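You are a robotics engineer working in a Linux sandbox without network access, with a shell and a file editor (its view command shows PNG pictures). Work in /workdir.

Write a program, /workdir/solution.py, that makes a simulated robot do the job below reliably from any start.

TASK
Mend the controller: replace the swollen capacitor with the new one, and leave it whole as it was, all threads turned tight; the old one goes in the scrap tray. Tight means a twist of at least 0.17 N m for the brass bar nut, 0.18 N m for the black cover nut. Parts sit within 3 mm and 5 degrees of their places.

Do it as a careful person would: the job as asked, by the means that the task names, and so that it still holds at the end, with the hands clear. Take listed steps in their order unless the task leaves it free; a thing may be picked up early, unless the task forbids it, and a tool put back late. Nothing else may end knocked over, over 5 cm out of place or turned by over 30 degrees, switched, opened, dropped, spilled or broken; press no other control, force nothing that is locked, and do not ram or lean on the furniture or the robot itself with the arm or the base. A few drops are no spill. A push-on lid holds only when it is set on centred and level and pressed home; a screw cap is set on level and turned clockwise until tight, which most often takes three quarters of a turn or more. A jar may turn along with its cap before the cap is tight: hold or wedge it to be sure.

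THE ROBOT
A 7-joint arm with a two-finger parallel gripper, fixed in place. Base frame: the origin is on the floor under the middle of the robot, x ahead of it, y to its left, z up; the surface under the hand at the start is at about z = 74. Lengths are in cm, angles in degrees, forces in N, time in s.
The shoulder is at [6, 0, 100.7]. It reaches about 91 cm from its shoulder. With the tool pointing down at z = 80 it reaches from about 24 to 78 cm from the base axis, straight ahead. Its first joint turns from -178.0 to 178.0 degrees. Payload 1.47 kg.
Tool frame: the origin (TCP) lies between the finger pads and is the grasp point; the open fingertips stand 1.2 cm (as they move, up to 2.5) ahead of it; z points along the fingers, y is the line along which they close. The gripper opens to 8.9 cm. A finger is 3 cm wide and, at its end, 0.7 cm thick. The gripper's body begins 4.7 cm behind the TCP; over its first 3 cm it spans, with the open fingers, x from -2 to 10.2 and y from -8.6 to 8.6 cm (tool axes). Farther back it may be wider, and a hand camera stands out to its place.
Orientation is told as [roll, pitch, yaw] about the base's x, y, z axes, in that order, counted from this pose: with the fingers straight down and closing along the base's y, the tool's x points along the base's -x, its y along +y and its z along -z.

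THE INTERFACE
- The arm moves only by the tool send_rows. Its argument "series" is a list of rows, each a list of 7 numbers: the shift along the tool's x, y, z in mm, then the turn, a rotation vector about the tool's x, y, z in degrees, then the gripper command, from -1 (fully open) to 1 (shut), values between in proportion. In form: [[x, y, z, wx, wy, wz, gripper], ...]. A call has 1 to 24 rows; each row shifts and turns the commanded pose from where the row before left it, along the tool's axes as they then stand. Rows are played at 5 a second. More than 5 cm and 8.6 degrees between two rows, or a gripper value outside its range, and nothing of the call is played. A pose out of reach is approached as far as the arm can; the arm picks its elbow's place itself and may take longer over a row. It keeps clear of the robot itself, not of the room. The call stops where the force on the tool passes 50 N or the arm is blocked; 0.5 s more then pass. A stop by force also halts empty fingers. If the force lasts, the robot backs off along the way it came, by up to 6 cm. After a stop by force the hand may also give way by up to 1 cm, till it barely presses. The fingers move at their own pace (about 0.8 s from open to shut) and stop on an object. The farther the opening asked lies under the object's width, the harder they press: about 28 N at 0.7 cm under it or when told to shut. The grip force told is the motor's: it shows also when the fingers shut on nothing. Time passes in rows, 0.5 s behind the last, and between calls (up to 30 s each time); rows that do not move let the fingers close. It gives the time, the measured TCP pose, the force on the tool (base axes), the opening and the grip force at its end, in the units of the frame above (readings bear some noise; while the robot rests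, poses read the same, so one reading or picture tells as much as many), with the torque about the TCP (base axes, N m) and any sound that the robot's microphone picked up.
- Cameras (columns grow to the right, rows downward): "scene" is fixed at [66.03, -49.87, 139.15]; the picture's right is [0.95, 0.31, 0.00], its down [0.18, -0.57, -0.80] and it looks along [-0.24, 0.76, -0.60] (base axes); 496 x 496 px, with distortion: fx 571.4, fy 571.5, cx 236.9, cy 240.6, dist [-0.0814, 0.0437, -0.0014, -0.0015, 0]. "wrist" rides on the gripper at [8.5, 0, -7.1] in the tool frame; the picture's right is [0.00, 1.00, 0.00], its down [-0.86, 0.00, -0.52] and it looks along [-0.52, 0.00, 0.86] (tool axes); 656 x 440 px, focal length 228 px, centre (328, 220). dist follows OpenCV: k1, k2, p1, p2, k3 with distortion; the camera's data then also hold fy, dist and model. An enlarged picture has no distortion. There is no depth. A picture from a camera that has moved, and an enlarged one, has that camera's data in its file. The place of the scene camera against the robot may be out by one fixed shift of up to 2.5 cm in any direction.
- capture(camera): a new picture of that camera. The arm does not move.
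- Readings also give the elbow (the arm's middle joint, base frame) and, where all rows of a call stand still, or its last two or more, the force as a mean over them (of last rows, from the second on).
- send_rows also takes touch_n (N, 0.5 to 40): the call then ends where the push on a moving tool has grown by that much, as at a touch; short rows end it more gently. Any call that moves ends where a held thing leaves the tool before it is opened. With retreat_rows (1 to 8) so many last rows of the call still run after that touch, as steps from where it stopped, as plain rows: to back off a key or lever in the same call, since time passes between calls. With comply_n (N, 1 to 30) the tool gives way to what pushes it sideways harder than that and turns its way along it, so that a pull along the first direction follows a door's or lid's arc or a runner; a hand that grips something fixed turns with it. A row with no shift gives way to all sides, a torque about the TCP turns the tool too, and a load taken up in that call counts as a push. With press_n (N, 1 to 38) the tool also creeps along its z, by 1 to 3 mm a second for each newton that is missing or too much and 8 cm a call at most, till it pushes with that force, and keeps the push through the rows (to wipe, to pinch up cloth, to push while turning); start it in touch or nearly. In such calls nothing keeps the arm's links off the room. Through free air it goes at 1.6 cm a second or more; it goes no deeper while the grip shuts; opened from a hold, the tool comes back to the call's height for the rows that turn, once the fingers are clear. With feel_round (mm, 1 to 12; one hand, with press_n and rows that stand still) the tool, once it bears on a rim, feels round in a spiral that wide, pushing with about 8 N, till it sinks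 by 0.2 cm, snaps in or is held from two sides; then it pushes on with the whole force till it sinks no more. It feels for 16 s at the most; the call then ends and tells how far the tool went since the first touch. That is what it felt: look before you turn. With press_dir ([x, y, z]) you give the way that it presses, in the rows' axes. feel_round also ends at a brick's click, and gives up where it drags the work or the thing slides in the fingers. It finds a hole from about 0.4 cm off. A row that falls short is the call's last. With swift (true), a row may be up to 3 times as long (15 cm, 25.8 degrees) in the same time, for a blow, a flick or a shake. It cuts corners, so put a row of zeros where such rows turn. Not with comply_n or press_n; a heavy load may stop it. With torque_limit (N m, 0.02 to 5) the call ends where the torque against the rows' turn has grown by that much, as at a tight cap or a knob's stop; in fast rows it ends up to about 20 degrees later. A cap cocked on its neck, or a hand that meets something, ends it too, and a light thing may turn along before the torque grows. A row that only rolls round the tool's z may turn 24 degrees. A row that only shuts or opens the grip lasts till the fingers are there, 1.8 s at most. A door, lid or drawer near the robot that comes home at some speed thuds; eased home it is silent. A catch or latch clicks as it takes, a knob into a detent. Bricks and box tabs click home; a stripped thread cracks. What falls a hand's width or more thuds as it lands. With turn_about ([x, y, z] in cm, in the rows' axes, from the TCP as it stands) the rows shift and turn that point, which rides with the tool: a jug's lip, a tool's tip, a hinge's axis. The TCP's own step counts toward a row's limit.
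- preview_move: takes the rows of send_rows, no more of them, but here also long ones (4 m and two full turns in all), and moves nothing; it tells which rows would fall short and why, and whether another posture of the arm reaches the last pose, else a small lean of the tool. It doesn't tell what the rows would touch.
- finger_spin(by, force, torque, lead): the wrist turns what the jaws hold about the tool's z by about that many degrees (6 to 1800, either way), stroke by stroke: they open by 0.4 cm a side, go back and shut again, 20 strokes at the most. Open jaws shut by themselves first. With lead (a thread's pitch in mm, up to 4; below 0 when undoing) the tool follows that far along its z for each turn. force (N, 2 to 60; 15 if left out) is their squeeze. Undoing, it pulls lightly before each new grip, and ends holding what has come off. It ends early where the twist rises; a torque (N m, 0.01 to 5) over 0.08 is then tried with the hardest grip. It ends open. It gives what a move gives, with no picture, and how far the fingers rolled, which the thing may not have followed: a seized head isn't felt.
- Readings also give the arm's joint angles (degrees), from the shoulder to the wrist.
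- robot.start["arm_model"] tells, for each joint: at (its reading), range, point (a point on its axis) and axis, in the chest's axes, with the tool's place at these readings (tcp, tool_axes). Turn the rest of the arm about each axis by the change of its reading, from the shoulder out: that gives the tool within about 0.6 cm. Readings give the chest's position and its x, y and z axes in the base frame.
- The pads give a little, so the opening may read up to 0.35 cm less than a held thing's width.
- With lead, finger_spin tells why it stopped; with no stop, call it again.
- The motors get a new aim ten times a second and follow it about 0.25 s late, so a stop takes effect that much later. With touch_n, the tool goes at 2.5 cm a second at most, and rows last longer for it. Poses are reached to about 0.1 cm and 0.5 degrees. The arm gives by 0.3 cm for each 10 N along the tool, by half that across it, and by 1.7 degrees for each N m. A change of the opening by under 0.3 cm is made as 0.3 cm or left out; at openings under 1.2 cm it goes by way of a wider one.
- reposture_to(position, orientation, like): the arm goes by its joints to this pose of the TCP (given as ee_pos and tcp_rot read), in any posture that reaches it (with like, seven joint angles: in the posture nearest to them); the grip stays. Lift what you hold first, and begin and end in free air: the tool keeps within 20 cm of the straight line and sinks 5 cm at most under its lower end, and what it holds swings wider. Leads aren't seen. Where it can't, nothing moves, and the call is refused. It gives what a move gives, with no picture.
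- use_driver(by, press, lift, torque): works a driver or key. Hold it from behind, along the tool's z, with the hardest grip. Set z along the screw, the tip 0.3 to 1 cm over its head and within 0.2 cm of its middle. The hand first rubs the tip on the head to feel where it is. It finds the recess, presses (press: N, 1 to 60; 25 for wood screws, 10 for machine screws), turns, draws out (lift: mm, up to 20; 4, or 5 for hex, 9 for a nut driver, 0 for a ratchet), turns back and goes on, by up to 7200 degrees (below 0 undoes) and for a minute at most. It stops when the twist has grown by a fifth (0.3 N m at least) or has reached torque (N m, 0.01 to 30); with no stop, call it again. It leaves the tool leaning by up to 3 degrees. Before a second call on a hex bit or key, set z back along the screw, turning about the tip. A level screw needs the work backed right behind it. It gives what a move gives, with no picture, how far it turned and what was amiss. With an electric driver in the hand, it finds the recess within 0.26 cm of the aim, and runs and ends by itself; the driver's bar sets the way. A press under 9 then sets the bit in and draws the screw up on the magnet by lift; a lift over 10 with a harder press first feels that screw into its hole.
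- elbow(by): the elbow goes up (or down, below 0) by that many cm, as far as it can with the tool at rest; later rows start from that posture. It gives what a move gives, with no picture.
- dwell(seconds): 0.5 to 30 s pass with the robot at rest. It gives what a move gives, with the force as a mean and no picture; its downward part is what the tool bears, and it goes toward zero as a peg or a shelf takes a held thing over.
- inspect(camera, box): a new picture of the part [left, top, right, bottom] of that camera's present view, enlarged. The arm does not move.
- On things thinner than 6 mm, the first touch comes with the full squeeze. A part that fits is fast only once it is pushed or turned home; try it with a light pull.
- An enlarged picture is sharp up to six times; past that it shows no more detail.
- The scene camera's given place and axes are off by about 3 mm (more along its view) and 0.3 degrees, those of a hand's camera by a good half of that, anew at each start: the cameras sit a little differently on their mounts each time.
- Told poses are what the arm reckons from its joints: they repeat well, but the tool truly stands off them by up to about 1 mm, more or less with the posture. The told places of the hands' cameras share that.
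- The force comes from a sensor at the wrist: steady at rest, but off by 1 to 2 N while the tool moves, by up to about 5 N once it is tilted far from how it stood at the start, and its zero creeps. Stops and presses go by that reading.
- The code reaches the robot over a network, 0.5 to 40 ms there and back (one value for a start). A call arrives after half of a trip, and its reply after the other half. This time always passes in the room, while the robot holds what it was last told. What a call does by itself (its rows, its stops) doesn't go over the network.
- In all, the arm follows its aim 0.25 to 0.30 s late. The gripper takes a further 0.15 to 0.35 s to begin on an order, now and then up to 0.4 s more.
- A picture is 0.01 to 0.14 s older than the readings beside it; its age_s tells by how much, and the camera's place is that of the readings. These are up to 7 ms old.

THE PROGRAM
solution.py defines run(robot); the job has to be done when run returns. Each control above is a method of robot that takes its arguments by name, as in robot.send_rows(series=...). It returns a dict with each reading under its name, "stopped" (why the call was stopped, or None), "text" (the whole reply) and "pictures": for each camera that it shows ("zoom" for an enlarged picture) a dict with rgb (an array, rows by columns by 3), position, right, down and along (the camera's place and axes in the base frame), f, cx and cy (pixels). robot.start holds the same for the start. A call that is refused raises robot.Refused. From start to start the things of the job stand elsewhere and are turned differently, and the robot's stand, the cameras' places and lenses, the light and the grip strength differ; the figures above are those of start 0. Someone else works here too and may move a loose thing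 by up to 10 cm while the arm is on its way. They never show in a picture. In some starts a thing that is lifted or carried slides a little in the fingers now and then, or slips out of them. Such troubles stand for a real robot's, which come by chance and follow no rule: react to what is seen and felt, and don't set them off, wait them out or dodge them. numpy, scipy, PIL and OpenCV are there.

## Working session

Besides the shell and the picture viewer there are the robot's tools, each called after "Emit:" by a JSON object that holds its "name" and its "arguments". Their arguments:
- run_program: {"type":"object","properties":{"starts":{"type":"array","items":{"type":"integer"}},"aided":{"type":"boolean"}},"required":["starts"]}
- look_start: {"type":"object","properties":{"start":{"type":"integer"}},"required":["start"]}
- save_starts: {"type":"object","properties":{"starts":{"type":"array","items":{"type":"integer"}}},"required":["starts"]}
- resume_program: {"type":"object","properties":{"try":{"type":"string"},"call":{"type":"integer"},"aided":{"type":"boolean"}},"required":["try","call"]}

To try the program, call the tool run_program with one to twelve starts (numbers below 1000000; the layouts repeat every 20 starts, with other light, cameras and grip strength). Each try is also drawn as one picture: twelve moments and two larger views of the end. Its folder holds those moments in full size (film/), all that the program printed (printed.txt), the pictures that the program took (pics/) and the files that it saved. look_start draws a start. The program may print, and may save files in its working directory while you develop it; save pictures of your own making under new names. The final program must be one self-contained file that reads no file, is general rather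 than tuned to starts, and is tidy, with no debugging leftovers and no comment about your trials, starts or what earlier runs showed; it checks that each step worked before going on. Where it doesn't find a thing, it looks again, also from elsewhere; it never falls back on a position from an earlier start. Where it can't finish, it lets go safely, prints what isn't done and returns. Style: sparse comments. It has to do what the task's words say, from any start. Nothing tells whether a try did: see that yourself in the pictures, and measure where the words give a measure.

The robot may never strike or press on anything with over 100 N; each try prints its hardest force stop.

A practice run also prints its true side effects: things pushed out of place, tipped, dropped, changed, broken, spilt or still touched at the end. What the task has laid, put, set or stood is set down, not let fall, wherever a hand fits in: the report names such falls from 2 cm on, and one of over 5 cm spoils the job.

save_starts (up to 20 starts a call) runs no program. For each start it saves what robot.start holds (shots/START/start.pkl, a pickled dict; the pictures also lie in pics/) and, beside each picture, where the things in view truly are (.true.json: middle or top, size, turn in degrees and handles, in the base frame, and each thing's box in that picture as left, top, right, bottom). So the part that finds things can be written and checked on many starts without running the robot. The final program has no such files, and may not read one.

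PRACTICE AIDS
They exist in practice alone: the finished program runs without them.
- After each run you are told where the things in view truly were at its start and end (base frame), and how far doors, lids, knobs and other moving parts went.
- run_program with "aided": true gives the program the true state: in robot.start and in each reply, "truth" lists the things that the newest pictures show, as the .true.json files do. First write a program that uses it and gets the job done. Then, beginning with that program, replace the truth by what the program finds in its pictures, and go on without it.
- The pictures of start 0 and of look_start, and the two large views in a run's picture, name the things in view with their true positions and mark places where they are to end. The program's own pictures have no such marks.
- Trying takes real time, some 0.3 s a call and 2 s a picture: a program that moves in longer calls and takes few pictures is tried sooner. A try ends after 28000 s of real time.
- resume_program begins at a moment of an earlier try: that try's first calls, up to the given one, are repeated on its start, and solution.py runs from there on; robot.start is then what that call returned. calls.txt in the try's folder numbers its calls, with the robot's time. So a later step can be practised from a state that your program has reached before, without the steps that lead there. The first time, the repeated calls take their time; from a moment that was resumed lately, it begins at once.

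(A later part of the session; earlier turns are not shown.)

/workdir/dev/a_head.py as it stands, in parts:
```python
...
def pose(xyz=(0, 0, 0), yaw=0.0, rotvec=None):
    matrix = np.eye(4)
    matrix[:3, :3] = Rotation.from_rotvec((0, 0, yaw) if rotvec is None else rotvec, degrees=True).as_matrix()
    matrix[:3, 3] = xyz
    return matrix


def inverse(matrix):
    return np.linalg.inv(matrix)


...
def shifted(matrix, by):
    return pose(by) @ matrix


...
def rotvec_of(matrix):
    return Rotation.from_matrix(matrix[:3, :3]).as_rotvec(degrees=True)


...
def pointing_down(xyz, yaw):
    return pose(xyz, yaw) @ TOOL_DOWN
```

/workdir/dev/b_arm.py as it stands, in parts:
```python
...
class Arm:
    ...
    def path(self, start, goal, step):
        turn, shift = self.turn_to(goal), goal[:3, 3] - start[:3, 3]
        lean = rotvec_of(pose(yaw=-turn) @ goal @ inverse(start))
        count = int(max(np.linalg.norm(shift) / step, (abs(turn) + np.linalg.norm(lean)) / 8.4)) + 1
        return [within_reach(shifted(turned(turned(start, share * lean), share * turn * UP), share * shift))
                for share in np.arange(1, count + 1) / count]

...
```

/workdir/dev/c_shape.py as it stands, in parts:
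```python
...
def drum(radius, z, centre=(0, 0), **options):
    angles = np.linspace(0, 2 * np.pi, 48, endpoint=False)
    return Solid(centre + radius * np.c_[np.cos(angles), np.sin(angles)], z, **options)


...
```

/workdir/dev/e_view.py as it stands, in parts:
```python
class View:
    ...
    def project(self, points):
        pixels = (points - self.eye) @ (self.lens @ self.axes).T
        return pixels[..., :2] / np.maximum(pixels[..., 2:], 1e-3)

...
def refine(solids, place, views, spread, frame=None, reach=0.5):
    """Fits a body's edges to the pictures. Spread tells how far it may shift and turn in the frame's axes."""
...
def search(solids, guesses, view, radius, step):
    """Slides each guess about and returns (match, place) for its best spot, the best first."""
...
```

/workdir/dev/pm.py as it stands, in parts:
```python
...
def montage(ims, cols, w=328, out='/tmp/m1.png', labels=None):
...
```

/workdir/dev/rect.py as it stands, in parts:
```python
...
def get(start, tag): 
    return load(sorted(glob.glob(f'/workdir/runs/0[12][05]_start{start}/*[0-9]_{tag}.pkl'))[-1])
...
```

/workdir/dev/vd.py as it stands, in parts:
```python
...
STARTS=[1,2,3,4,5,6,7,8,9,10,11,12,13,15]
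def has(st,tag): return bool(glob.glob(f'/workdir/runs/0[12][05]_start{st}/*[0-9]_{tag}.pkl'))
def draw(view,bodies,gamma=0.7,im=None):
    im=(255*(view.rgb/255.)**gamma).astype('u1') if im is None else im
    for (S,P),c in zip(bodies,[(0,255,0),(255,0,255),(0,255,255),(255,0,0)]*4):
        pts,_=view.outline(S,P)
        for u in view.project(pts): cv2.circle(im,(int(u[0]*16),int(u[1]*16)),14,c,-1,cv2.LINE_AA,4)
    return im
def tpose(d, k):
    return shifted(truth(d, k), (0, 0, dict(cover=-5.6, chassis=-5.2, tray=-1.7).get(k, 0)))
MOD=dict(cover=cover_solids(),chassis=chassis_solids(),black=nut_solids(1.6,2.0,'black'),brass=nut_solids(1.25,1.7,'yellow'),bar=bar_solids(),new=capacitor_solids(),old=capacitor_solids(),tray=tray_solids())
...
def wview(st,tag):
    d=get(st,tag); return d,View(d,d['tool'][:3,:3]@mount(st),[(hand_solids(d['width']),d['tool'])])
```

```bash
cd /workdir && cat > /tmp/t.py <<'EOF'
import sys,time; sys.path.insert(0,'/workdir/dev')
from vd import *
NOM=dict(black=pointing_down((0,0,1.9),0),brass=pointing_down((0,0,2.05),0),bar=pointing_down((0,0,2.15),-90),new=pointing_down((-1.15,0,1.2),0),old=pointing_down((-1.15,0,1.2),0),cover=pointing_down((-2,0,11.9),0))
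for sp in [[.2,.03,.4,.3,3,.5],[.05,.03,.4,.3,1,.5]]:
 print(sp)
 for k in NOM:
    R=[]
    for st in STARTS:
      for tag in [k+'_held'+n for n in ['','2','3','4']]:
        if not has(st,tag) or (st==12 and k=='new'): continue
        d,v=wview(st,tag); S=MOD[k]
        if d['width']<.5: continue
        tool=d['tool']
        P,s=max((refine(S,tool@pose((0,0,dz))@inverse(NOM[k]),[v],sp,tool@pose((0,0,1.8)),0.4) for dz in (0,.4,.8)),key=lambda f:f[1])
        est=(inverse(tool)@P@NOM[k]); tr=inverse(tool)@tpose(d,k)@NOM[k]
        R.append(np.r_[est[:3,3]-tr[:3,3],rotvec_of(est),s,est[:3,3]])
        if abs(tr[2,3])>.25 or abs(R[-1][:3]).max()>.25: print('   ',st,tag,est[:3,3].round(2),tr[:3,3].round(2),rotvec_of(est).round(1),d['known'][k]['tilt'],round(s,2))
    R=np.array(R); print(k,'mean',R.mean(0).round(2),'sd',R.std(0).round(2),'minsup',R[:,6].min().round(2))
print('studs')
for tag,k,c,sh,top in [('black_held4','black',(5.5,0),9.6,10.37),('stud',None,(5.5,0),9.6,10.37),('brass_held4','brass',(-2.2,-5.7),5.85,6.67)]:
    R=[];ims=[]
    for st in STARTS:
        if not has(st,tag): continue
        d,v=wview(st,tag); S=[drum(0.29,(sh-top,0),colour='pale')]; T=tpose(d,'chassis')@pose((*c,top))
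        f=search(S,[shifted(T,(.2,-.2,0))],v,.6,.04); P,s=refine(S,f[0][1],[v],[1,1,.01,.01,.01,.01],None,.08)
        R.append(np.r_[(P[:3,3]-T[:3,3])@d['tool'][:3,:2],f[0][0],s]); u=v.project(T[:3,3]).astype(int); im=draw(v,[(S,P)])[max(0,u[1]-50):u[1]+30,u[0]-60:u[0]+60]; ims.append(cv2.resize(im,None,fx=3,fy=3))
    print(tag,np.array(R).round(2).T); ALL=globals().get('ALL',[])+ims[:6]
montage(ALL,6,320)
EOF
OMP_NUM_THREADS=1 python3 /tmp/t.py
```

```text
[0.2, 0.03, 0.4, 0.3, 3, 0.5]
    15 black_held [-0.1  -0.02  0.38] [0.03 0.06 0.26] [-0.1  1.9  0. ] 3 0.53
    15 black_held2 [-0.13 -0.02  0.42] [0.08 0.03 0.28] [-0.   1.8  0. ] 3 0.6
black mean [-0.06  0.01  0.06  0.   -0.04  0.    0.63 -0.07 -0.    0.12] sd [0.05 0.05 0.06 0.02 0.45 0.   0.05 0.08 0.02 0.12] minsup 0.53
    1 brass_held2 [-0.03  0.01  0.48] [-0.07 -0.04  0.51] [-0.   0.8  0. ] 0 0.75
    1 brass_held4 [ 0.09 -0.01  0.27] [ 0.08 -0.    0.34] [-0.   0.4  0. ] 0 0.73
brass mean [ 0.03  0.02 -0.03 -0.01  0.58  0.    0.75  0.03 -0.01  0.01] sd [0.05 0.05 0.06 0.02 0.24 0.   0.02 0.07 0.02 0.11] minsup 0.69
    1 bar_held2 [-0.08  0.01  0.32] [-0.04  0.02  0.36] [-0.  -0.3 -0. ] 0 0.84
    9 bar_held2 [ 0.1   0.02 -0.17] [ 0.09 -0.01 -0.26] [-0.   0.3  0. ] 1 0.83
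bar mean [-0.01  0.01 -0.02  0.01 -0.19 -0.01  0.83 -0.01 -0.   -0.05] sd [0.05 0.04 0.07 0.03 0.21 0.09 0.03 0.08 0.01 0.08] minsup 0.73
new mean [-0.    0.01 -0.   -0.    0.13  0.01  0.6  -0.05 -0.01 -0.  ] sd [0.03 0.06 0.07 0.01 0.24 0.15 0.04 0.08 0.02 0.09] minsup 0.52
old mean [ 0.04  0.01 -0.04 -0.   -0.86  0.02  0.53 -0.02 -0.01 -0.06] sd [0.05 0.06 0.06 0.01 0.27 0.13 0.02 0.08 0.02 0.06] minsup 0.49
    8 cover_held2 [-0.14 -0.01  0.35] [ 0.09 -0.03  0.43] [-0.1  1.9 -0.1] 2 0.82
cover mean [-0.01  0.    0.02  0.01  0.02 -0.02  0.84 -0.04 -0.01  0.07] sd [0.06 0.05 0.06 0.13 0.3  0.11 0.03 0.09 0.01 0.1 ] minsup 0.76
[0.05, 0.03, 0.4, 0.3, 1, 0.5]
    15 black_held [-0.03 -0.02  0.32] [0.03 0.06 0.26] [-0.   0.4 -0. ] 3 0.46
    15 black_held2 [-0.04 -0.02  0.35] [0.08 0.03 0.28] [-0.   0.6  0. ] 3 0.51
black mean [-0.    0.01  0.01  0.    0.17  0.    0.6  -0.02 -0.    0.07] sd [0.07 0.05 0.07 0.02 0.27 0.   0.06 0.02 0.02 0.12] minsup 0.46
    1 brass_held2 [-0.01  0.01  0.47] [-0.07 -0.04  0.51] [0.  0.4 0. ] 0 0.74
    1 brass_held4 [ 0.02 -0.01  0.34] [ 0.08 -0.    0.34] [-0.  0.  0.] 0 0.7
brass mean [-0.    0.02  0.01 -0.    0.13  0.    0.72  0.   -0.01  0.05] sd [0.08 0.05 0.08 0.01 0.16 0.   0.04 0.02 0.02 0.13] minsup 0.61
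    1 bar_held2 [-0.05  0.01  0.27] [-0.04  0.02  0.36] [-0. -0. -0.] 0 0.81
    9 bar_held2 [ 0.06  0.01 -0.07] [ 0.09 -0.01 -0.26] [-0.  -0.2  0. ] 1 0.74
bar mean [ 0.    0.01 -0.03  0.01 -0.18 -0.    0.78  0.   -0.   -0.06] sd [0.06 0.04 0.07 0.04 0.25 0.09 0.07 0.03 0.01 0.07] minsup 0.62
new mean [ 0.02  0.01 -0.01 -0.    0.04  0.01  0.58 -0.02 -0.01 -0.01] sd [0.06 0.06 0.07 0.01 0.21 0.14 0.06 0.04 0.02 0.08] minsup 0.43
old mean [ 0.05  0.01 -0.05  0.   -0.59  0.01  0.51 -0.01 -0.01 -0.06] sd [0.06 0.06 0.05 0.01 0.23 0.16 0.04 0.03 0.02 0.05] minsup 0.4
    8 cover_held2 [-0.12 -0.01  0.35] [ 0.09 -0.03  0.43] [-0.1  1.8 -0.1] 2 0.8
cover mean [ 0.    0.    0.02  0.01 -0.   -0.04  0.81 -0.02 -0.01  0.06] sd [0.06 0.05 0.06 0.13 0.3  0.11 0.04 0.06 0.01 0.1 ] minsup 0.69
studs
black_held4 [[ 0.17  0.14  0.    0.16 -0.04  0.22  0.22  0.22  0.32]
 [ 0.13  0.05  0.    0.02 -0.01 -0.03  0.02  0.01 -0.11]
 [ 0.56  0.55  0.56  0.47  0.62  0.57  0.52  0.56  0.57]
 [ 0.51  0.48  0.63  0.43  0.59  0.53  0.56  0.57  0.48]]
stud [[ 0.14  0.16  0.14  0.35  0.28 -0.06  0.03  0.07  0.07  0.29]
 [ 0.14 -0.01  0.01 -0.01 -0.    0.14 -0.04  0.01  0.04 -0.08]
 [ 0.51  0.56  0.68  0.6   0.58  0.67  0.56  0.6   0.6   0.61]
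 [ 0.51  0.48  0.68  0.56  0.5   0.57  0.53  0.59  0.56  0.51]]
brass_held4 [[-0.05  0.11  0.16  0.03  0.15  0.09  0.09  0.07  0.01  0.1   0.04  0.05]
 [-0.01  0.09 -0.11 -0.04 -0.01 -0.01 -0.    0.08 -0.06 -0.01 -0.04 -0.01]
 [ 0.65  0.59  0.62  0.69  0.73  0.67  0.64  0.7   0.63  0.69  0.7   0.65]
 [ 0.61  0.62  0.62  0.71  0.72  0.6   0.61  0.69  0.61  0.7   0.64  0.62]]
```

View /tmp/m1.png

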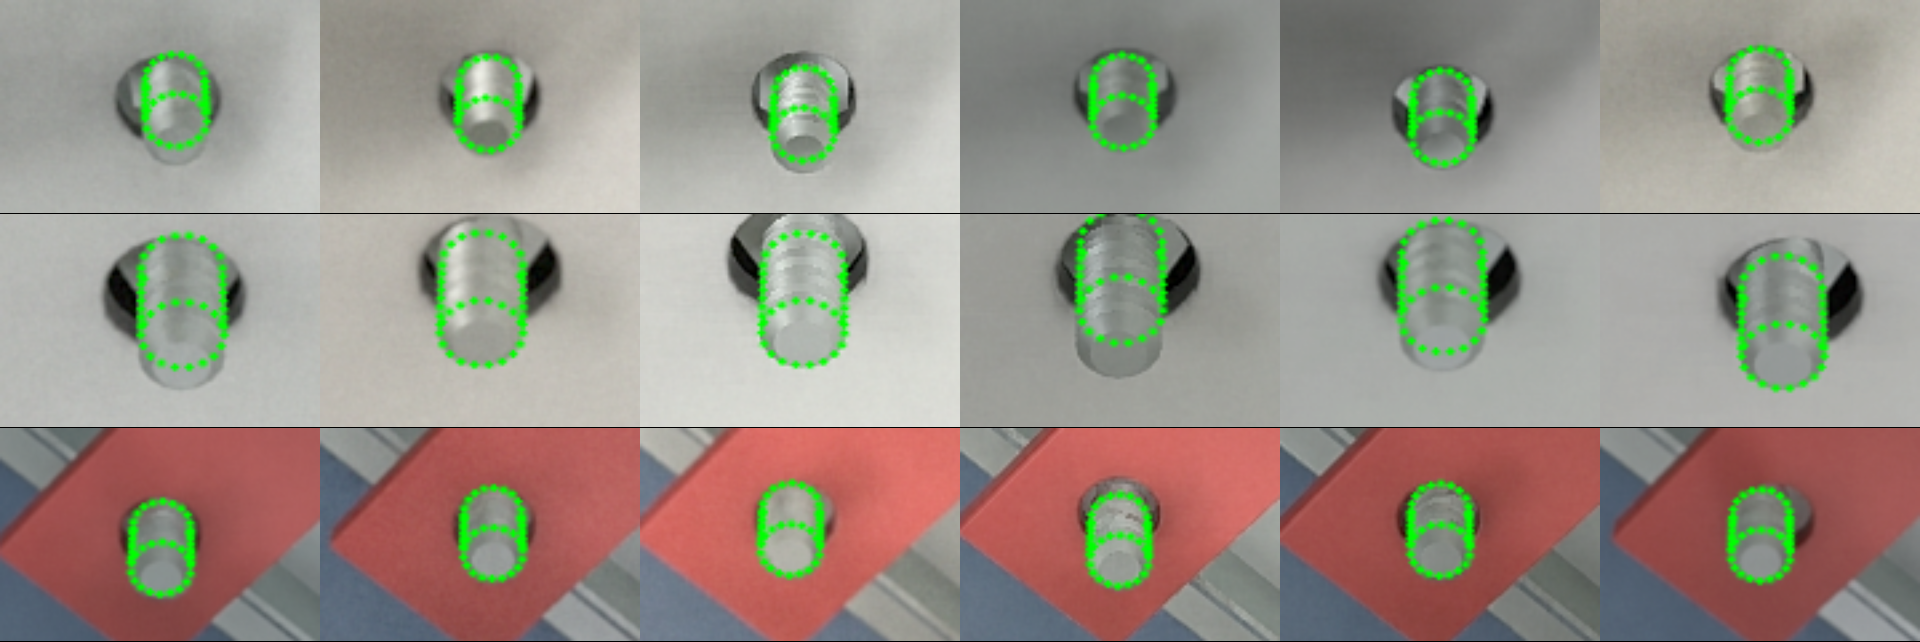

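```bash
cd /workdir; ls; ls dev; cat dev/a_head.py dev/b_arm.py
```

```text
dev
pics
runs
shots
solution.py
start0
a_head.py
b_arm.py
ba.pkl
ba.py
c_shape.py
collect.py
d_parts.py
e_view.py
ex1.py
ex_flip.py
ex_settle.py
lib0.py
lib1.py
models.py
mont.py
old
pm.py
rect.py
vd.py
"""Replaces the swollen capacitor of the controller and closes the controller again.

Lengths are in cm and angles in degrees. Poses are 4 x 4 matrices in the robot's base frame.
"""
from contextlib import suppress
from functools import cached_property

import cv2
import numpy as np
from scipy.spatial.transform import Rotation

UP = np.array([0.0, 0.0, 1.0])
TOOL_DOWN = np.diag([-1.0, 1.0, -1.0, 1.0])
SHOULDER = np.array([6.0, 0.0, 100.7])
LONGEST_SPAN = 63.6
FULL_OPENING = 8.9
TABLE_HEIGHT = 74.0
THREAD_LEAD = 0.1


class Trouble(Exception):
    """A step did not work and may be tried again."""


def pose(xyz=(0, 0, 0), yaw=0.0, rotvec=None):
    matrix = np.eye(4)
    matrix[:3, :3] = Rotation.from_rotvec((0, 0, yaw) if rotvec is None else rotvec, degrees=True).as_matrix()
    matrix[:3, 3] = xyz
    return matrix


def inverse(matrix):
    return np.linalg.inv(matrix)


def apply(matrix, points):
    return np.asarray(points, float) @ matrix[:3, :3].T + matrix[:3, 3]


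def shifted(matrix, by):
    return pose(by) @ matrix


def turned(matrix, rotvec):
    """Turns a pose about its own origin by a rotation vector in base axes."""
    return pose(matrix[:3, 3], rotvec=rotvec) @ shifted(matrix, -matrix[:3, 3])


def at_height(matrix, z):
    return shifted(matrix, (0, 0, z - matrix[2, 3]))


def rotvec_of(matrix):
    return Rotation.from_matrix(matrix[:3, :3]).as_rotvec(degrees=True)


def yaw_of(matrix):
    return np.degrees(np.arctan2(-matrix[0, 1], matrix[1, 1]))


def tilt_of(matrix):
    return np.degrees(np.arccos(np.clip(matrix[2, 2], -1, 1)))


def distance(a, b):
    return np.linalg.norm(a[:3, 3] - b[:3, 3])


def wrap(angle, period=360.0):
    return (angle + period / 2) % period - period / 2


def unit(vectors):
    return vectors / np.maximum(np.linalg.norm(vectors, axis=-1, keepdims=True), 1e-9)


def pointing_down(xyz, yaw):
    return pose(xyz, yaw) @ TOOL_DOWN



def forearm_span(tool):
    """The least distance from the shoulder to the wrist's bend at this pose."""
    x, y, z = apply(inverse(tool), SHOULDER)
    return np.hypot(np.hypot(x, y) - 7.6, z + 24.7)


def within_reach(tool):
    while forearm_span(tool) > LONGEST_SPAN:
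        tool = shifted(tool, 0.1 * unit((SHOULDER - tool[:3, 3]) * (1, 1, 0)))
    return tool


def bearing(place):
    x, y, _ = place[:3, 3] - SHOULDER
    return np.degrees(np.arctan2(y, x))


def wrist_at(tool):
    """The last joint's angle with the arm in its plain posture."""
    return wrap(bearing(tool) - yaw_of(tool) - 180)


class Arm:
    """Turns goal poses into rows."""

    def __init__(self, robot):
        self.robot = robot
        self.read(robot.start)
        self.opening = self.width

    def read(self, reply):
        turn = Rotation.from_euler('xyz', reply['tcp_rot'], degrees=True).as_rotvec(degrees=True)
        self.tool = pose(reply['ee_pos'], rotvec=turn) @ TOOL_DOWN
        self.width, self.joints = reply['grip_width'], reply['joint angles']
        self.twist, self.text = reply['ft_torque'][2], reply.get('text') or ''
        return not reply.get('stopped')

    def row(self, change=np.eye(4)):
        command = np.clip(1 - 2 * self.opening / FULL_OPENING, -1, 1)
        return [float(value) for value in (*change[:3, 3] * 10, *rotvec_of(change), command)]

    def play(self, rows, **options):
        """Sends the rows and tells whether all of them were played."""
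        return all(self.read(self.robot.send_rows(series=rows[first:first + 24], **options))
                   for first in range(0, len(rows), 24))

    def turn_to(self, goal):
        """The change of yaw that gets to the goal without passing the last joint's stop."""
        turn = wrap(yaw_of(goal) - yaw_of(self.tool))
        return turn + 360 * round((self.joints[6] - wrist_at(goal) - turn) / 360)

    def path(self, start, goal, step):
        turn, shift = self.turn_to(goal), goal[:3, 3] - start[:3, 3]
        lean = rotvec_of(pose(yaw=-turn) @ goal @ inverse(start))
        count = int(max(np.linalg.norm(shift) / step, (abs(turn) + np.linalg.norm(lean)) / 8.4)) + 1
        return [within_reach(shifted(turned(turned(start, share * lean), share * turn * UP), share * shift))
                for share in np.arange(1, count + 1) / count]

    def go(self, goal, step=3.0, **options):
        poses = [self.tool, *self.path(self.tool, goal, step)]
        return self.play([self.row(inverse(a) @ b) for a, b in zip(poses, poses[1:])], **options)

    def feel(self, goal, force, step=0.15):
        """Goes toward the goal; a touch counts once it is felt twice at one spot. Tells whether the way was free."""
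        touched = None
        for _ in range(8):
            if self.go(goal, step, touch_n=force):
                return True
            if touched is not None and distance(touched, self.tool) < 0.15:
                break
            touched, step = self.tool, 0.15
        return False

    def roll_rows(self, by, lead=0.0):
        count = int(abs(by) / 23) + 1
        return [self.row(pose((0, 0, lead * by / 360 / count), by / count))] * count

    def roll(self, by, lead=0.0, **options):
        return self.play(self.roll_rows(by, lead), **options)

    def grip(self, opening):
        self.opening = opening
        self.play([self.row()])

    def rest(self, seconds=0.5):
        self.read(self.robot.dwell(seconds=seconds))

    def untwist(self, yaw):
        """Brings a twisted arm into its plain posture, with the tool pointing down at that yaw."""
        if abs(self.joints[2]) > 15:
            goal = pointing_down(self.tool[:3, 3], yaw)
            like = [float(angle) for angle in (bearing(goal), 0, 0, 100, 0, 80, wrist_at(goal))]
            with suppress(self.robot.Refused):
                self.read(self.robot.reposture_to(
                    position=goal[:3, 3].tolist(), orientation=[0, 0, float(wrap(yaw))], like=like))
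```

```bash
cd /workdir; cat dev/c_shape.py dev/d_parts.py dev/e_view.py
```

```text
class Solid:
    """A prism over a convex outline, with samples of its edges and of its surface."""

    def __init__(self, corners, heights, frame=np.eye(4), colour=None, drawn=True):
        corners = np.c_[corners, np.zeros(len(corners))]
        sides = np.roll(corners, -1, 0) - corners
        outward = unit(np.cross(sides, UP))
        normals = np.vstack([outward, -UP, UP])
        self.normals = normals @ frame[:3, :3].T
        self.limits = np.r_[(outward * corners).sum(1), -heights[0], heights[1]] + self.normals @ frame[:3, 3]
        self.colour, self.drawn = colour, drawn

        ends = np.r_[0, np.cumsum(np.linalg.norm(sides, axis=1))]
        count = int(14 * np.sqrt(ends[-1]))
        stations = (np.arange(count) + 0.5) * ends[-1] / count
        side = np.searchsorted(ends, stations) - 1
        along = unit(sides)[side]
        ring = corners[side] + (stations - ends[side])[:, None] * along
        levels = np.linspace(*heights, int(np.ptp(heights) * count / ends[-1]) + 2)[1:-1]
        # An edge sample holds a point, the edge's direction and two normals. It shows if just one faces the eye.
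        edges = [np.stack([ring + z * UP, along, along, -along], 1) for z in set(heights)]
        edges += [np.stack([corners + z * UP, 0 * corners + UP, outward, np.roll(outward, 1, 0)], 1) for z in levels]
        self.edges = np.concatenate(edges) @ frame[:3, :3].T
        self.edges[:, 0] += frame[:3, 3]
        inner = (ring + 0.3 * (corners.mean(0) - ring))[::2]
        skin = [inner + z * UP for z in set(heights)] + [ring[::2] + z * UP for z in levels[1::3]]
        self.skin = apply(frame, np.concatenate(skin))

    def entry(self, starts, ways):
        """The share of each way after which it enters the solid, or infinity."""
        rates = ways @ self.normals.T + 1e-12
        shares = (self.limits - 0.02 - starts @ self.normals.T) / rates
        first = np.where(rates < 0, shares, 0).max(1).clip(0)
        last = np.where(rates > 0, shares, 1).min(1).clip(None, 1)
        return np.where(first < last, first, np.inf)

    def gap(self, points):
        return (points @ self.normals.T - self.limits).max(1)


def block(x, y, z, **options):
    (x0, x1), (y0, y1) = sorted(x), sorted(y)
    return Solid([(x0, y0), (x1, y0), (x1, y1), (x0, y1)], z, **options)


def drum(radius, z, centre=(0, 0), **options):
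    angles = np.linspace(0, 2 * np.pi, 48, endpoint=False)
    return Solid(centre + radius * np.c_[np.cos(angles), np.sin(angles)], z, **options)


def first_hit(bodies, starts, ends):
    """How far along each line the first of the bodies, given as (solids, pose), is met."""
    starts, ends = np.broadcast_arrays(starts, ends)
    shares = np.full(len(starts), np.inf)
    for solids, place in bodies:
        local, ways = apply(inverse(place), starts), (ends - starts) @ place[:3, :3]
        for solid in solids:
            shares = np.minimum(shares, solid.entry(local, ways))
    return shares


# Ranges of hue, saturation and brightness.
COLOURS = {
    'yellow': ((30, 64), (0.42, 1), (0.1, 1)),
    'red': ((340, 368), (0.45, 1), (0.1, 1)),
    'orange': ((2, 24), (0.55, 1), (0.15, 1)),
    'black': ((0, 360), (0, 0.3), (0, 0.42)),
    'pale': ((0, 360), (0, 0.24), (0.25, 1)),
    'blue': ((195, 230), (0.2, 0.65), (0.15, 1)),
}
ALONG_X = pose(rotvec=(0, 90, 0))


class Part:
    """A thing of the job: its shape, its seat in the chassis's frame and where it was seen last."""

    def __init__(self, name, colour, solids, seat=(0, 0, 0), width=0.0, handle=(0, 0, 0)):
        self.name, self.colour, self.solids = name, colour, solids
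        self.seat, self.width, self.handle = pose(seat), width, np.array(handle, float)
        self.points = np.concatenate([solid.edges[:, 0] for solid in solids])
        self.place = None


def nut_solids(radius, height, colour):
    top = height / 2
    return [drum(radius, (0.62 - top, top - 0.15)), drum(radius - 0.09, (top, top), colour=colour),
            drum(radius - 0.09, (0.5 - top, top), colour=colour, drawn=False), drum(0.8, (-top, 0.5 - top)),
            drum(0.32, (top, top)), drum(0.4, (-top, -top))]


def capacitor_solids():
    return [drum(2.26, (-5.0, 3.8), frame=ALONG_X), drum(2.26, (-2.6, 1.43), frame=ALONG_X, colour='pale'),
            block((3.8, 5.1), (-1.2, 1.2), (-0.4, 0.4), drawn=False)]


def chassis_solids():
    solids = [block((-11.6, 11.6), (-8.6, 8.6), (0, 0.52), drawn=False), block((-11.6, 11.6), (-8.6, 8.6), (0.52, 0.52)),
              block((-9.35, -4.65), (4.35, 6.3), (0.5, 4.6)), block((-8.4, -5.6), (3.5, 7.1), (0.5, 4), drawn=False),
              block((4.6, 9.47), (3.05, 6.55), (0.5, 4.7), colour='black'), block((5.05, 9.13), (4.35, 6.25), (4.7, 4.7)),
              block((5.04, 9.84), (-6.62, -4.62), (0.5, 1.9), colour='pale'), block((1.1, 3), (-3.58, 0.58), (0.5, 2.3)),
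              block((-9.07, -8.63), (-2.7, -0.3), (0.5, 3.9))]
    for centre, shoulder, top in ((5.5, 0), 9.3, 10.37), ((-2.2, -5.7), 5.5, 6.67), ((-2.2, 2.7), 5.5, 6.67):
        solids += [drum(0.48, (0.5, shoulder), centre, drawn=False), drum(0.29, (shoulder, top), centre)]
    return solids + walls(10.7, 7.7, 0.3, 2.0, drawn=False)


def walls(x, y, thickness, height, **options):
    return [wall for side in (-1, 1) for wall in (
        block((-x, x), (side * y, side * (y - thickness)), (0, height), **options),
        block((side * x, side * (x - thickness)), (-y, y), (0, height), **options))]


def cover_solids():
    return [block((-11, 11), (-8, 8), (0, 9), drawn=False), block((-11, 11), (-8, 8), (9, 9), colour='pale'),
            block((-7.49, 1.49), (-6.48, -3.12), (9, 9), colour='yellow'), drum(0.45, (9, 9), (5.5, 0)),
            block((-5, 1), (-0.7, 0.7), (9, 11.2), drawn=False)]


def bar_solids():
    return [block((-1.1, 1.1), (-5.51, 5.51), (-1, -0.71), colour='red'),
            block((-0.6, 0.6), (-1.5, 1.5), (-0.7, 1), colour='red', drawn=False),
            drum(0.4, (-0.71, -0.71), (0, -4.2)), drum(0.4, (-0.71, -0.71), (0, 4.2))]


def tray_solids():
    rim = block((-7.93, 7.93), (-4.92, 4.92), (3.35, 3.35))
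    return [rim, block((-7.6, 7.6), (-4.6, 4.6), (0, 0.4), colour='orange', drawn=False),
            *walls(7.9, 4.9, 0.3, 3.35, drawn=False)]


def fingertip(opening):
    return np.interp(opening, [0, 2.4, 3.2, 4.5, 6, 7.5, 8.9], [2.45, 2.53, 2.5, 2.36, 2.14, 1.76, 1.25])


def hand_solids(opening):
    tip, solids = fingertip(opening), []
    for side in -1, 1:
        def y(inner, outer):
            return side * (opening / 2 + inner), side * (opening / 2 + outer)
        solids += [block((-1.31, 1.31), y(-0.03, 0.09), (tip - 4, tip - 0.28)),
                   block((-1.58, 1.58), y(0.09, 0.71), (tip - 4, tip - 0.29)),
                   block((-1.28, 1.28), y(0.71, 1.18), (tip - 4, tip - 1.73)),
                   block((-1.7, 1.7), y(0.3, 2.6), (tip - 7, tip - 3.3), drawn=False)]
    return solids


class View:
    """A picture with its camera, and the bodies that are known to stand in its way."""

    def __init__(self, picture, correction=(0, 0, 0), screens=()):
        self.lens = np.array([[picture['f'], 0, picture['cx'] - 0.5],
                              [0, picture.get('fy', picture['f']), picture['cy'] - 0.5], [0, 0, 1]])
        self.rgb = np.ascontiguousarray(picture['rgb'], np.uint8)
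        if picture.get('dist') is not None:
            self.rgb = cv2.undistort(self.rgb, self.lens, np.asarray(picture['dist'], float))
        self.eye = np.add(picture['position'], correction)
        self.axes = np.array([picture['right'], picture['down'], picture['along']])
        self.screens = list(screens)
        self.tone = np.sqrt(self.rgb.astype(np.float32) + 4)

    def project(self, points):
        pixels = (points - self.eye) @ (self.lens @ self.axes).T
        return pixels[..., :2] / np.maximum(pixels[..., 2:], 1e-3)

    def rays(self, pixels):
        return unit(np.c_[pixels, np.ones(len(pixels))] @ inverse(self.lens @ self.axes).T)

    def pixel_size(self, point):
        return max((point - self.eye) @ self.axes[2], 1) / self.lens[0, 0]

    def lookup(self, image, points, *layers):
        pixels = np.rint(self.project(points)).astype(int)
        return image[(pixels[..., 1].clip(0, image.shape[0] - 1), pixels[..., 0].clip(0, image.shape[1] - 1), *layers)]

    def shows(self, points, *bodies):
        pixels = self.project(points)
        framed = np.all((pixels > 3) & (pixels < np.array(self.rgb.shape[1::-1]) - 4), axis=1)
        return framed & np.isinf(first_hit([*bodies, *self.screens], points, self.eye))

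    @cached_property
    def colours(self):
        """One mask for each of the named colours."""
        hsv = cv2.cvtColor(cv2.blur(self.rgb.astype(np.float32) / 255, (3, 3)), cv2.COLOR_RGB2HSV)
        return np.dstack([((hsv[..., 0] - hue[0]) % 360 <= hue[1] - hue[0])
                          & (cv2.inRange(hsv, (0, saturation[0], value[0]), (361, saturation[1], value[1])) > 0)
                          for hue, saturation, value in COLOURS.values()])

    @cached_property
    def distances(self):
        """For eight directions, each pixel's distance from the nearest edge that runs that way."""
        tone = cv2.GaussianBlur(self.tone, (0, 0), 0.9)
        slopes = np.stack([cv2.Sobel(tone, -1, 1, 0), cv2.Sobel(tone, -1, 0, 1)])
        dx, dy = np.take_along_axis(slopes, np.hypot(*slopes).argmax(2)[None, ..., None], 3)[..., 0]
        edges = cv2.Canny(np.int16(100 * dx), np.int16(100 * dy), 110, 200, L2gradient=True) > 0
        angles = np.degrees(np.arctan2(dy, dx))
        return np.dstack([cv2.distanceTransform(np.uint8(~edges | (abs(wrap(angles - angle, 180)) > 20)), cv2.DIST_L2, 3)
                          for angle in np.arange(8) * 22.5])

    def outline(self, solids, place):
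        """The visible edge samples of a body, and the directions across them."""
        edges = np.concatenate([solid.edges for solid in solids if solid.drawn]) @ place[:3, :3].T
        edges[:, 0] += place[:3, 3]
        edges = edges[np.einsum('nij,nj->ni', edges[:, 2:], self.eye - edges[:, 0]).prod(1) <= 0]
        edges = edges[self.shows(edges[:, 0], (solids, place))]
        return edges[:, 0], unit(np.cross(edges[:, 1], self.eye - edges[:, 0]))

    def colour_match(self, solids, place, shifts=np.zeros((1, 3))):
        """For each shift, the share of the body's visible surface that has its due colour."""
        shares = []
        for solid in solids:
            points = apply(place, solid.skin[::3])
            points = points[self.shows(points, (solids, place))] if solid.colour else ()
            if len(points):
                layer = list(COLOURS).index(solid.colour)
                shares.append(self.lookup(self.colours, points + shifts[:, None], layer).mean(1))
        return np.mean(shares, axis=0) if shares else np.zeros(len(shifts))

    def edge_match(self, solids, place, shifts, tolerance):
        points, across = self.outline(solids, place)
        if len(points) < 30:
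            return np.zeros(len(shifts))
        normals = self.project(points + 0.01 * across) - self.project(points)
        layers = np.rint(np.degrees(np.arctan2(normals[:, 1], normals[:, 0])) / 22.5).astype(int) % 8
        distances = self.lookup(self.distances, points + shifts[:, None], layers)
        return np.exp(-0.5 * (distances / np.hypot(0.8, tolerance / self.pixel_size(place[:3, 3]))) ** 2).mean(1)

    def edges_across(self, points, across, reach):
        """Offsets and strengths of the picture's edges along short lines across the samples."""
        pixel = self.pixel_size(points.mean(0))
        step = max(reach / 14, 0.6 * pixel)
        offsets = step * np.arange(-16, 17)
        along = unit(np.cross(across, self.eye - points))
        tone = cv2.GaussianBlur(self.tone, (0, 0), max(0.6, 0.5 * step / pixel))
        lines = points[:, None] + offsets[:, None] * across[:, None]
        profile = sum(cv2.remap(tone, self.project(lines + 1.5 * k * step * along[:, None]).astype(np.float32), None,
                                cv2.INTER_LINEAR, borderMode=cv2.BORDER_REPLICATE) for k in (-1, 0, 1)) / 3
        slope = np.linalg.norm(profile[:, 2:] - profile[:, :-2], axis=2)
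        before, here, after = slope[:, :-2], slope[:, 1:-1], slope[:, 2:]
        peak = (here > before) & (here >= after)
        fine = 0.5 * (after - before) / np.maximum(2 * here - before - after, 1e-6)
        return offsets[2:-2] + step * fine * peak, peak * here ** 2 / (here ** 2 + 0.6), pixel


def refine(solids, place, views, spread, frame=None, reach=0.5):
    """Fits a body's edges to the pictures. Spread tells how far it may shift and turn in the frame's axes."""
    frame = pose(place[:3, 3]) if frame is None else frame
    relative, state = inverse(frame) @ place, np.zeros(6)
    stiffness, support = np.diag(1 / np.square(spread)), 0.0
    for width in np.geomspace(reach / 2, 0.025, 7):
        slopes, offsets, strengths, widths = [], [], [], []
        for view in views:
            points, across = view.outline(solids, place)
            if len(points) < 12:
                continue
            offset, strength, pixel = view.edges_across(points, across, 3 * width)
            arms, across = apply(inverse(frame), points) - state[:3], across @ frame[:3, :3]
            slopes.append(np.c_[across, np.radians(np.cross(arms, across))])
            offsets.append(offset)
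            strengths.append(strength)
            widths.append(np.full(len(points), np.hypot(width, 0.6 * pixel)))
        if not slopes:
            return place, 0.0
        slopes, offsets, strengths, widths = map(np.concatenate, (slopes, offsets, strengths, widths))
        offsets += (slopes @ state)[:, None]
        for _ in range(5):
            votes = strengths * np.exp(-0.5 * ((offsets - (slopes @ state)[:, None]) / widths[:, None]) ** 2)
            weights = votes.max(1) / (3 * widths) ** 2
            targets = (votes ** 2 * offsets).sum(1) / ((votes ** 2).sum(1) + 1e-30)
            state = np.linalg.solve(slopes.T * weights @ slopes + stiffness, slopes.T @ (weights * targets))
        place, support = frame @ pose(state[:3], rotvec=state[3:]) @ relative, votes.max(1).mean()
    return place, support


def search(solids, guesses, view, radius, step):
    """Slides each guess about and returns (match, place) for its best spot, the best first."""
    steps = step * np.arange(-round(radius / step), round(radius / step) + 1)
    grid = np.stack(np.meshgrid(steps, steps, [0]), -1).reshape(-1, 3)
    found = []
    for guess in guesses:
        colour = view.colour_match(solids, guess, grid)
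        likely = colour > max(0.3, 0.7 * colour.max())
        if likely.any():
            match = view.edge_match(solids, guess, grid[likely], 0.6 * step) * np.sqrt(colour[likely])
            found.append((match.max(), shifted(guess, grid[likely][match.argmax()])))
    return sorted(found, key=lambda entry: -entry[0])
```

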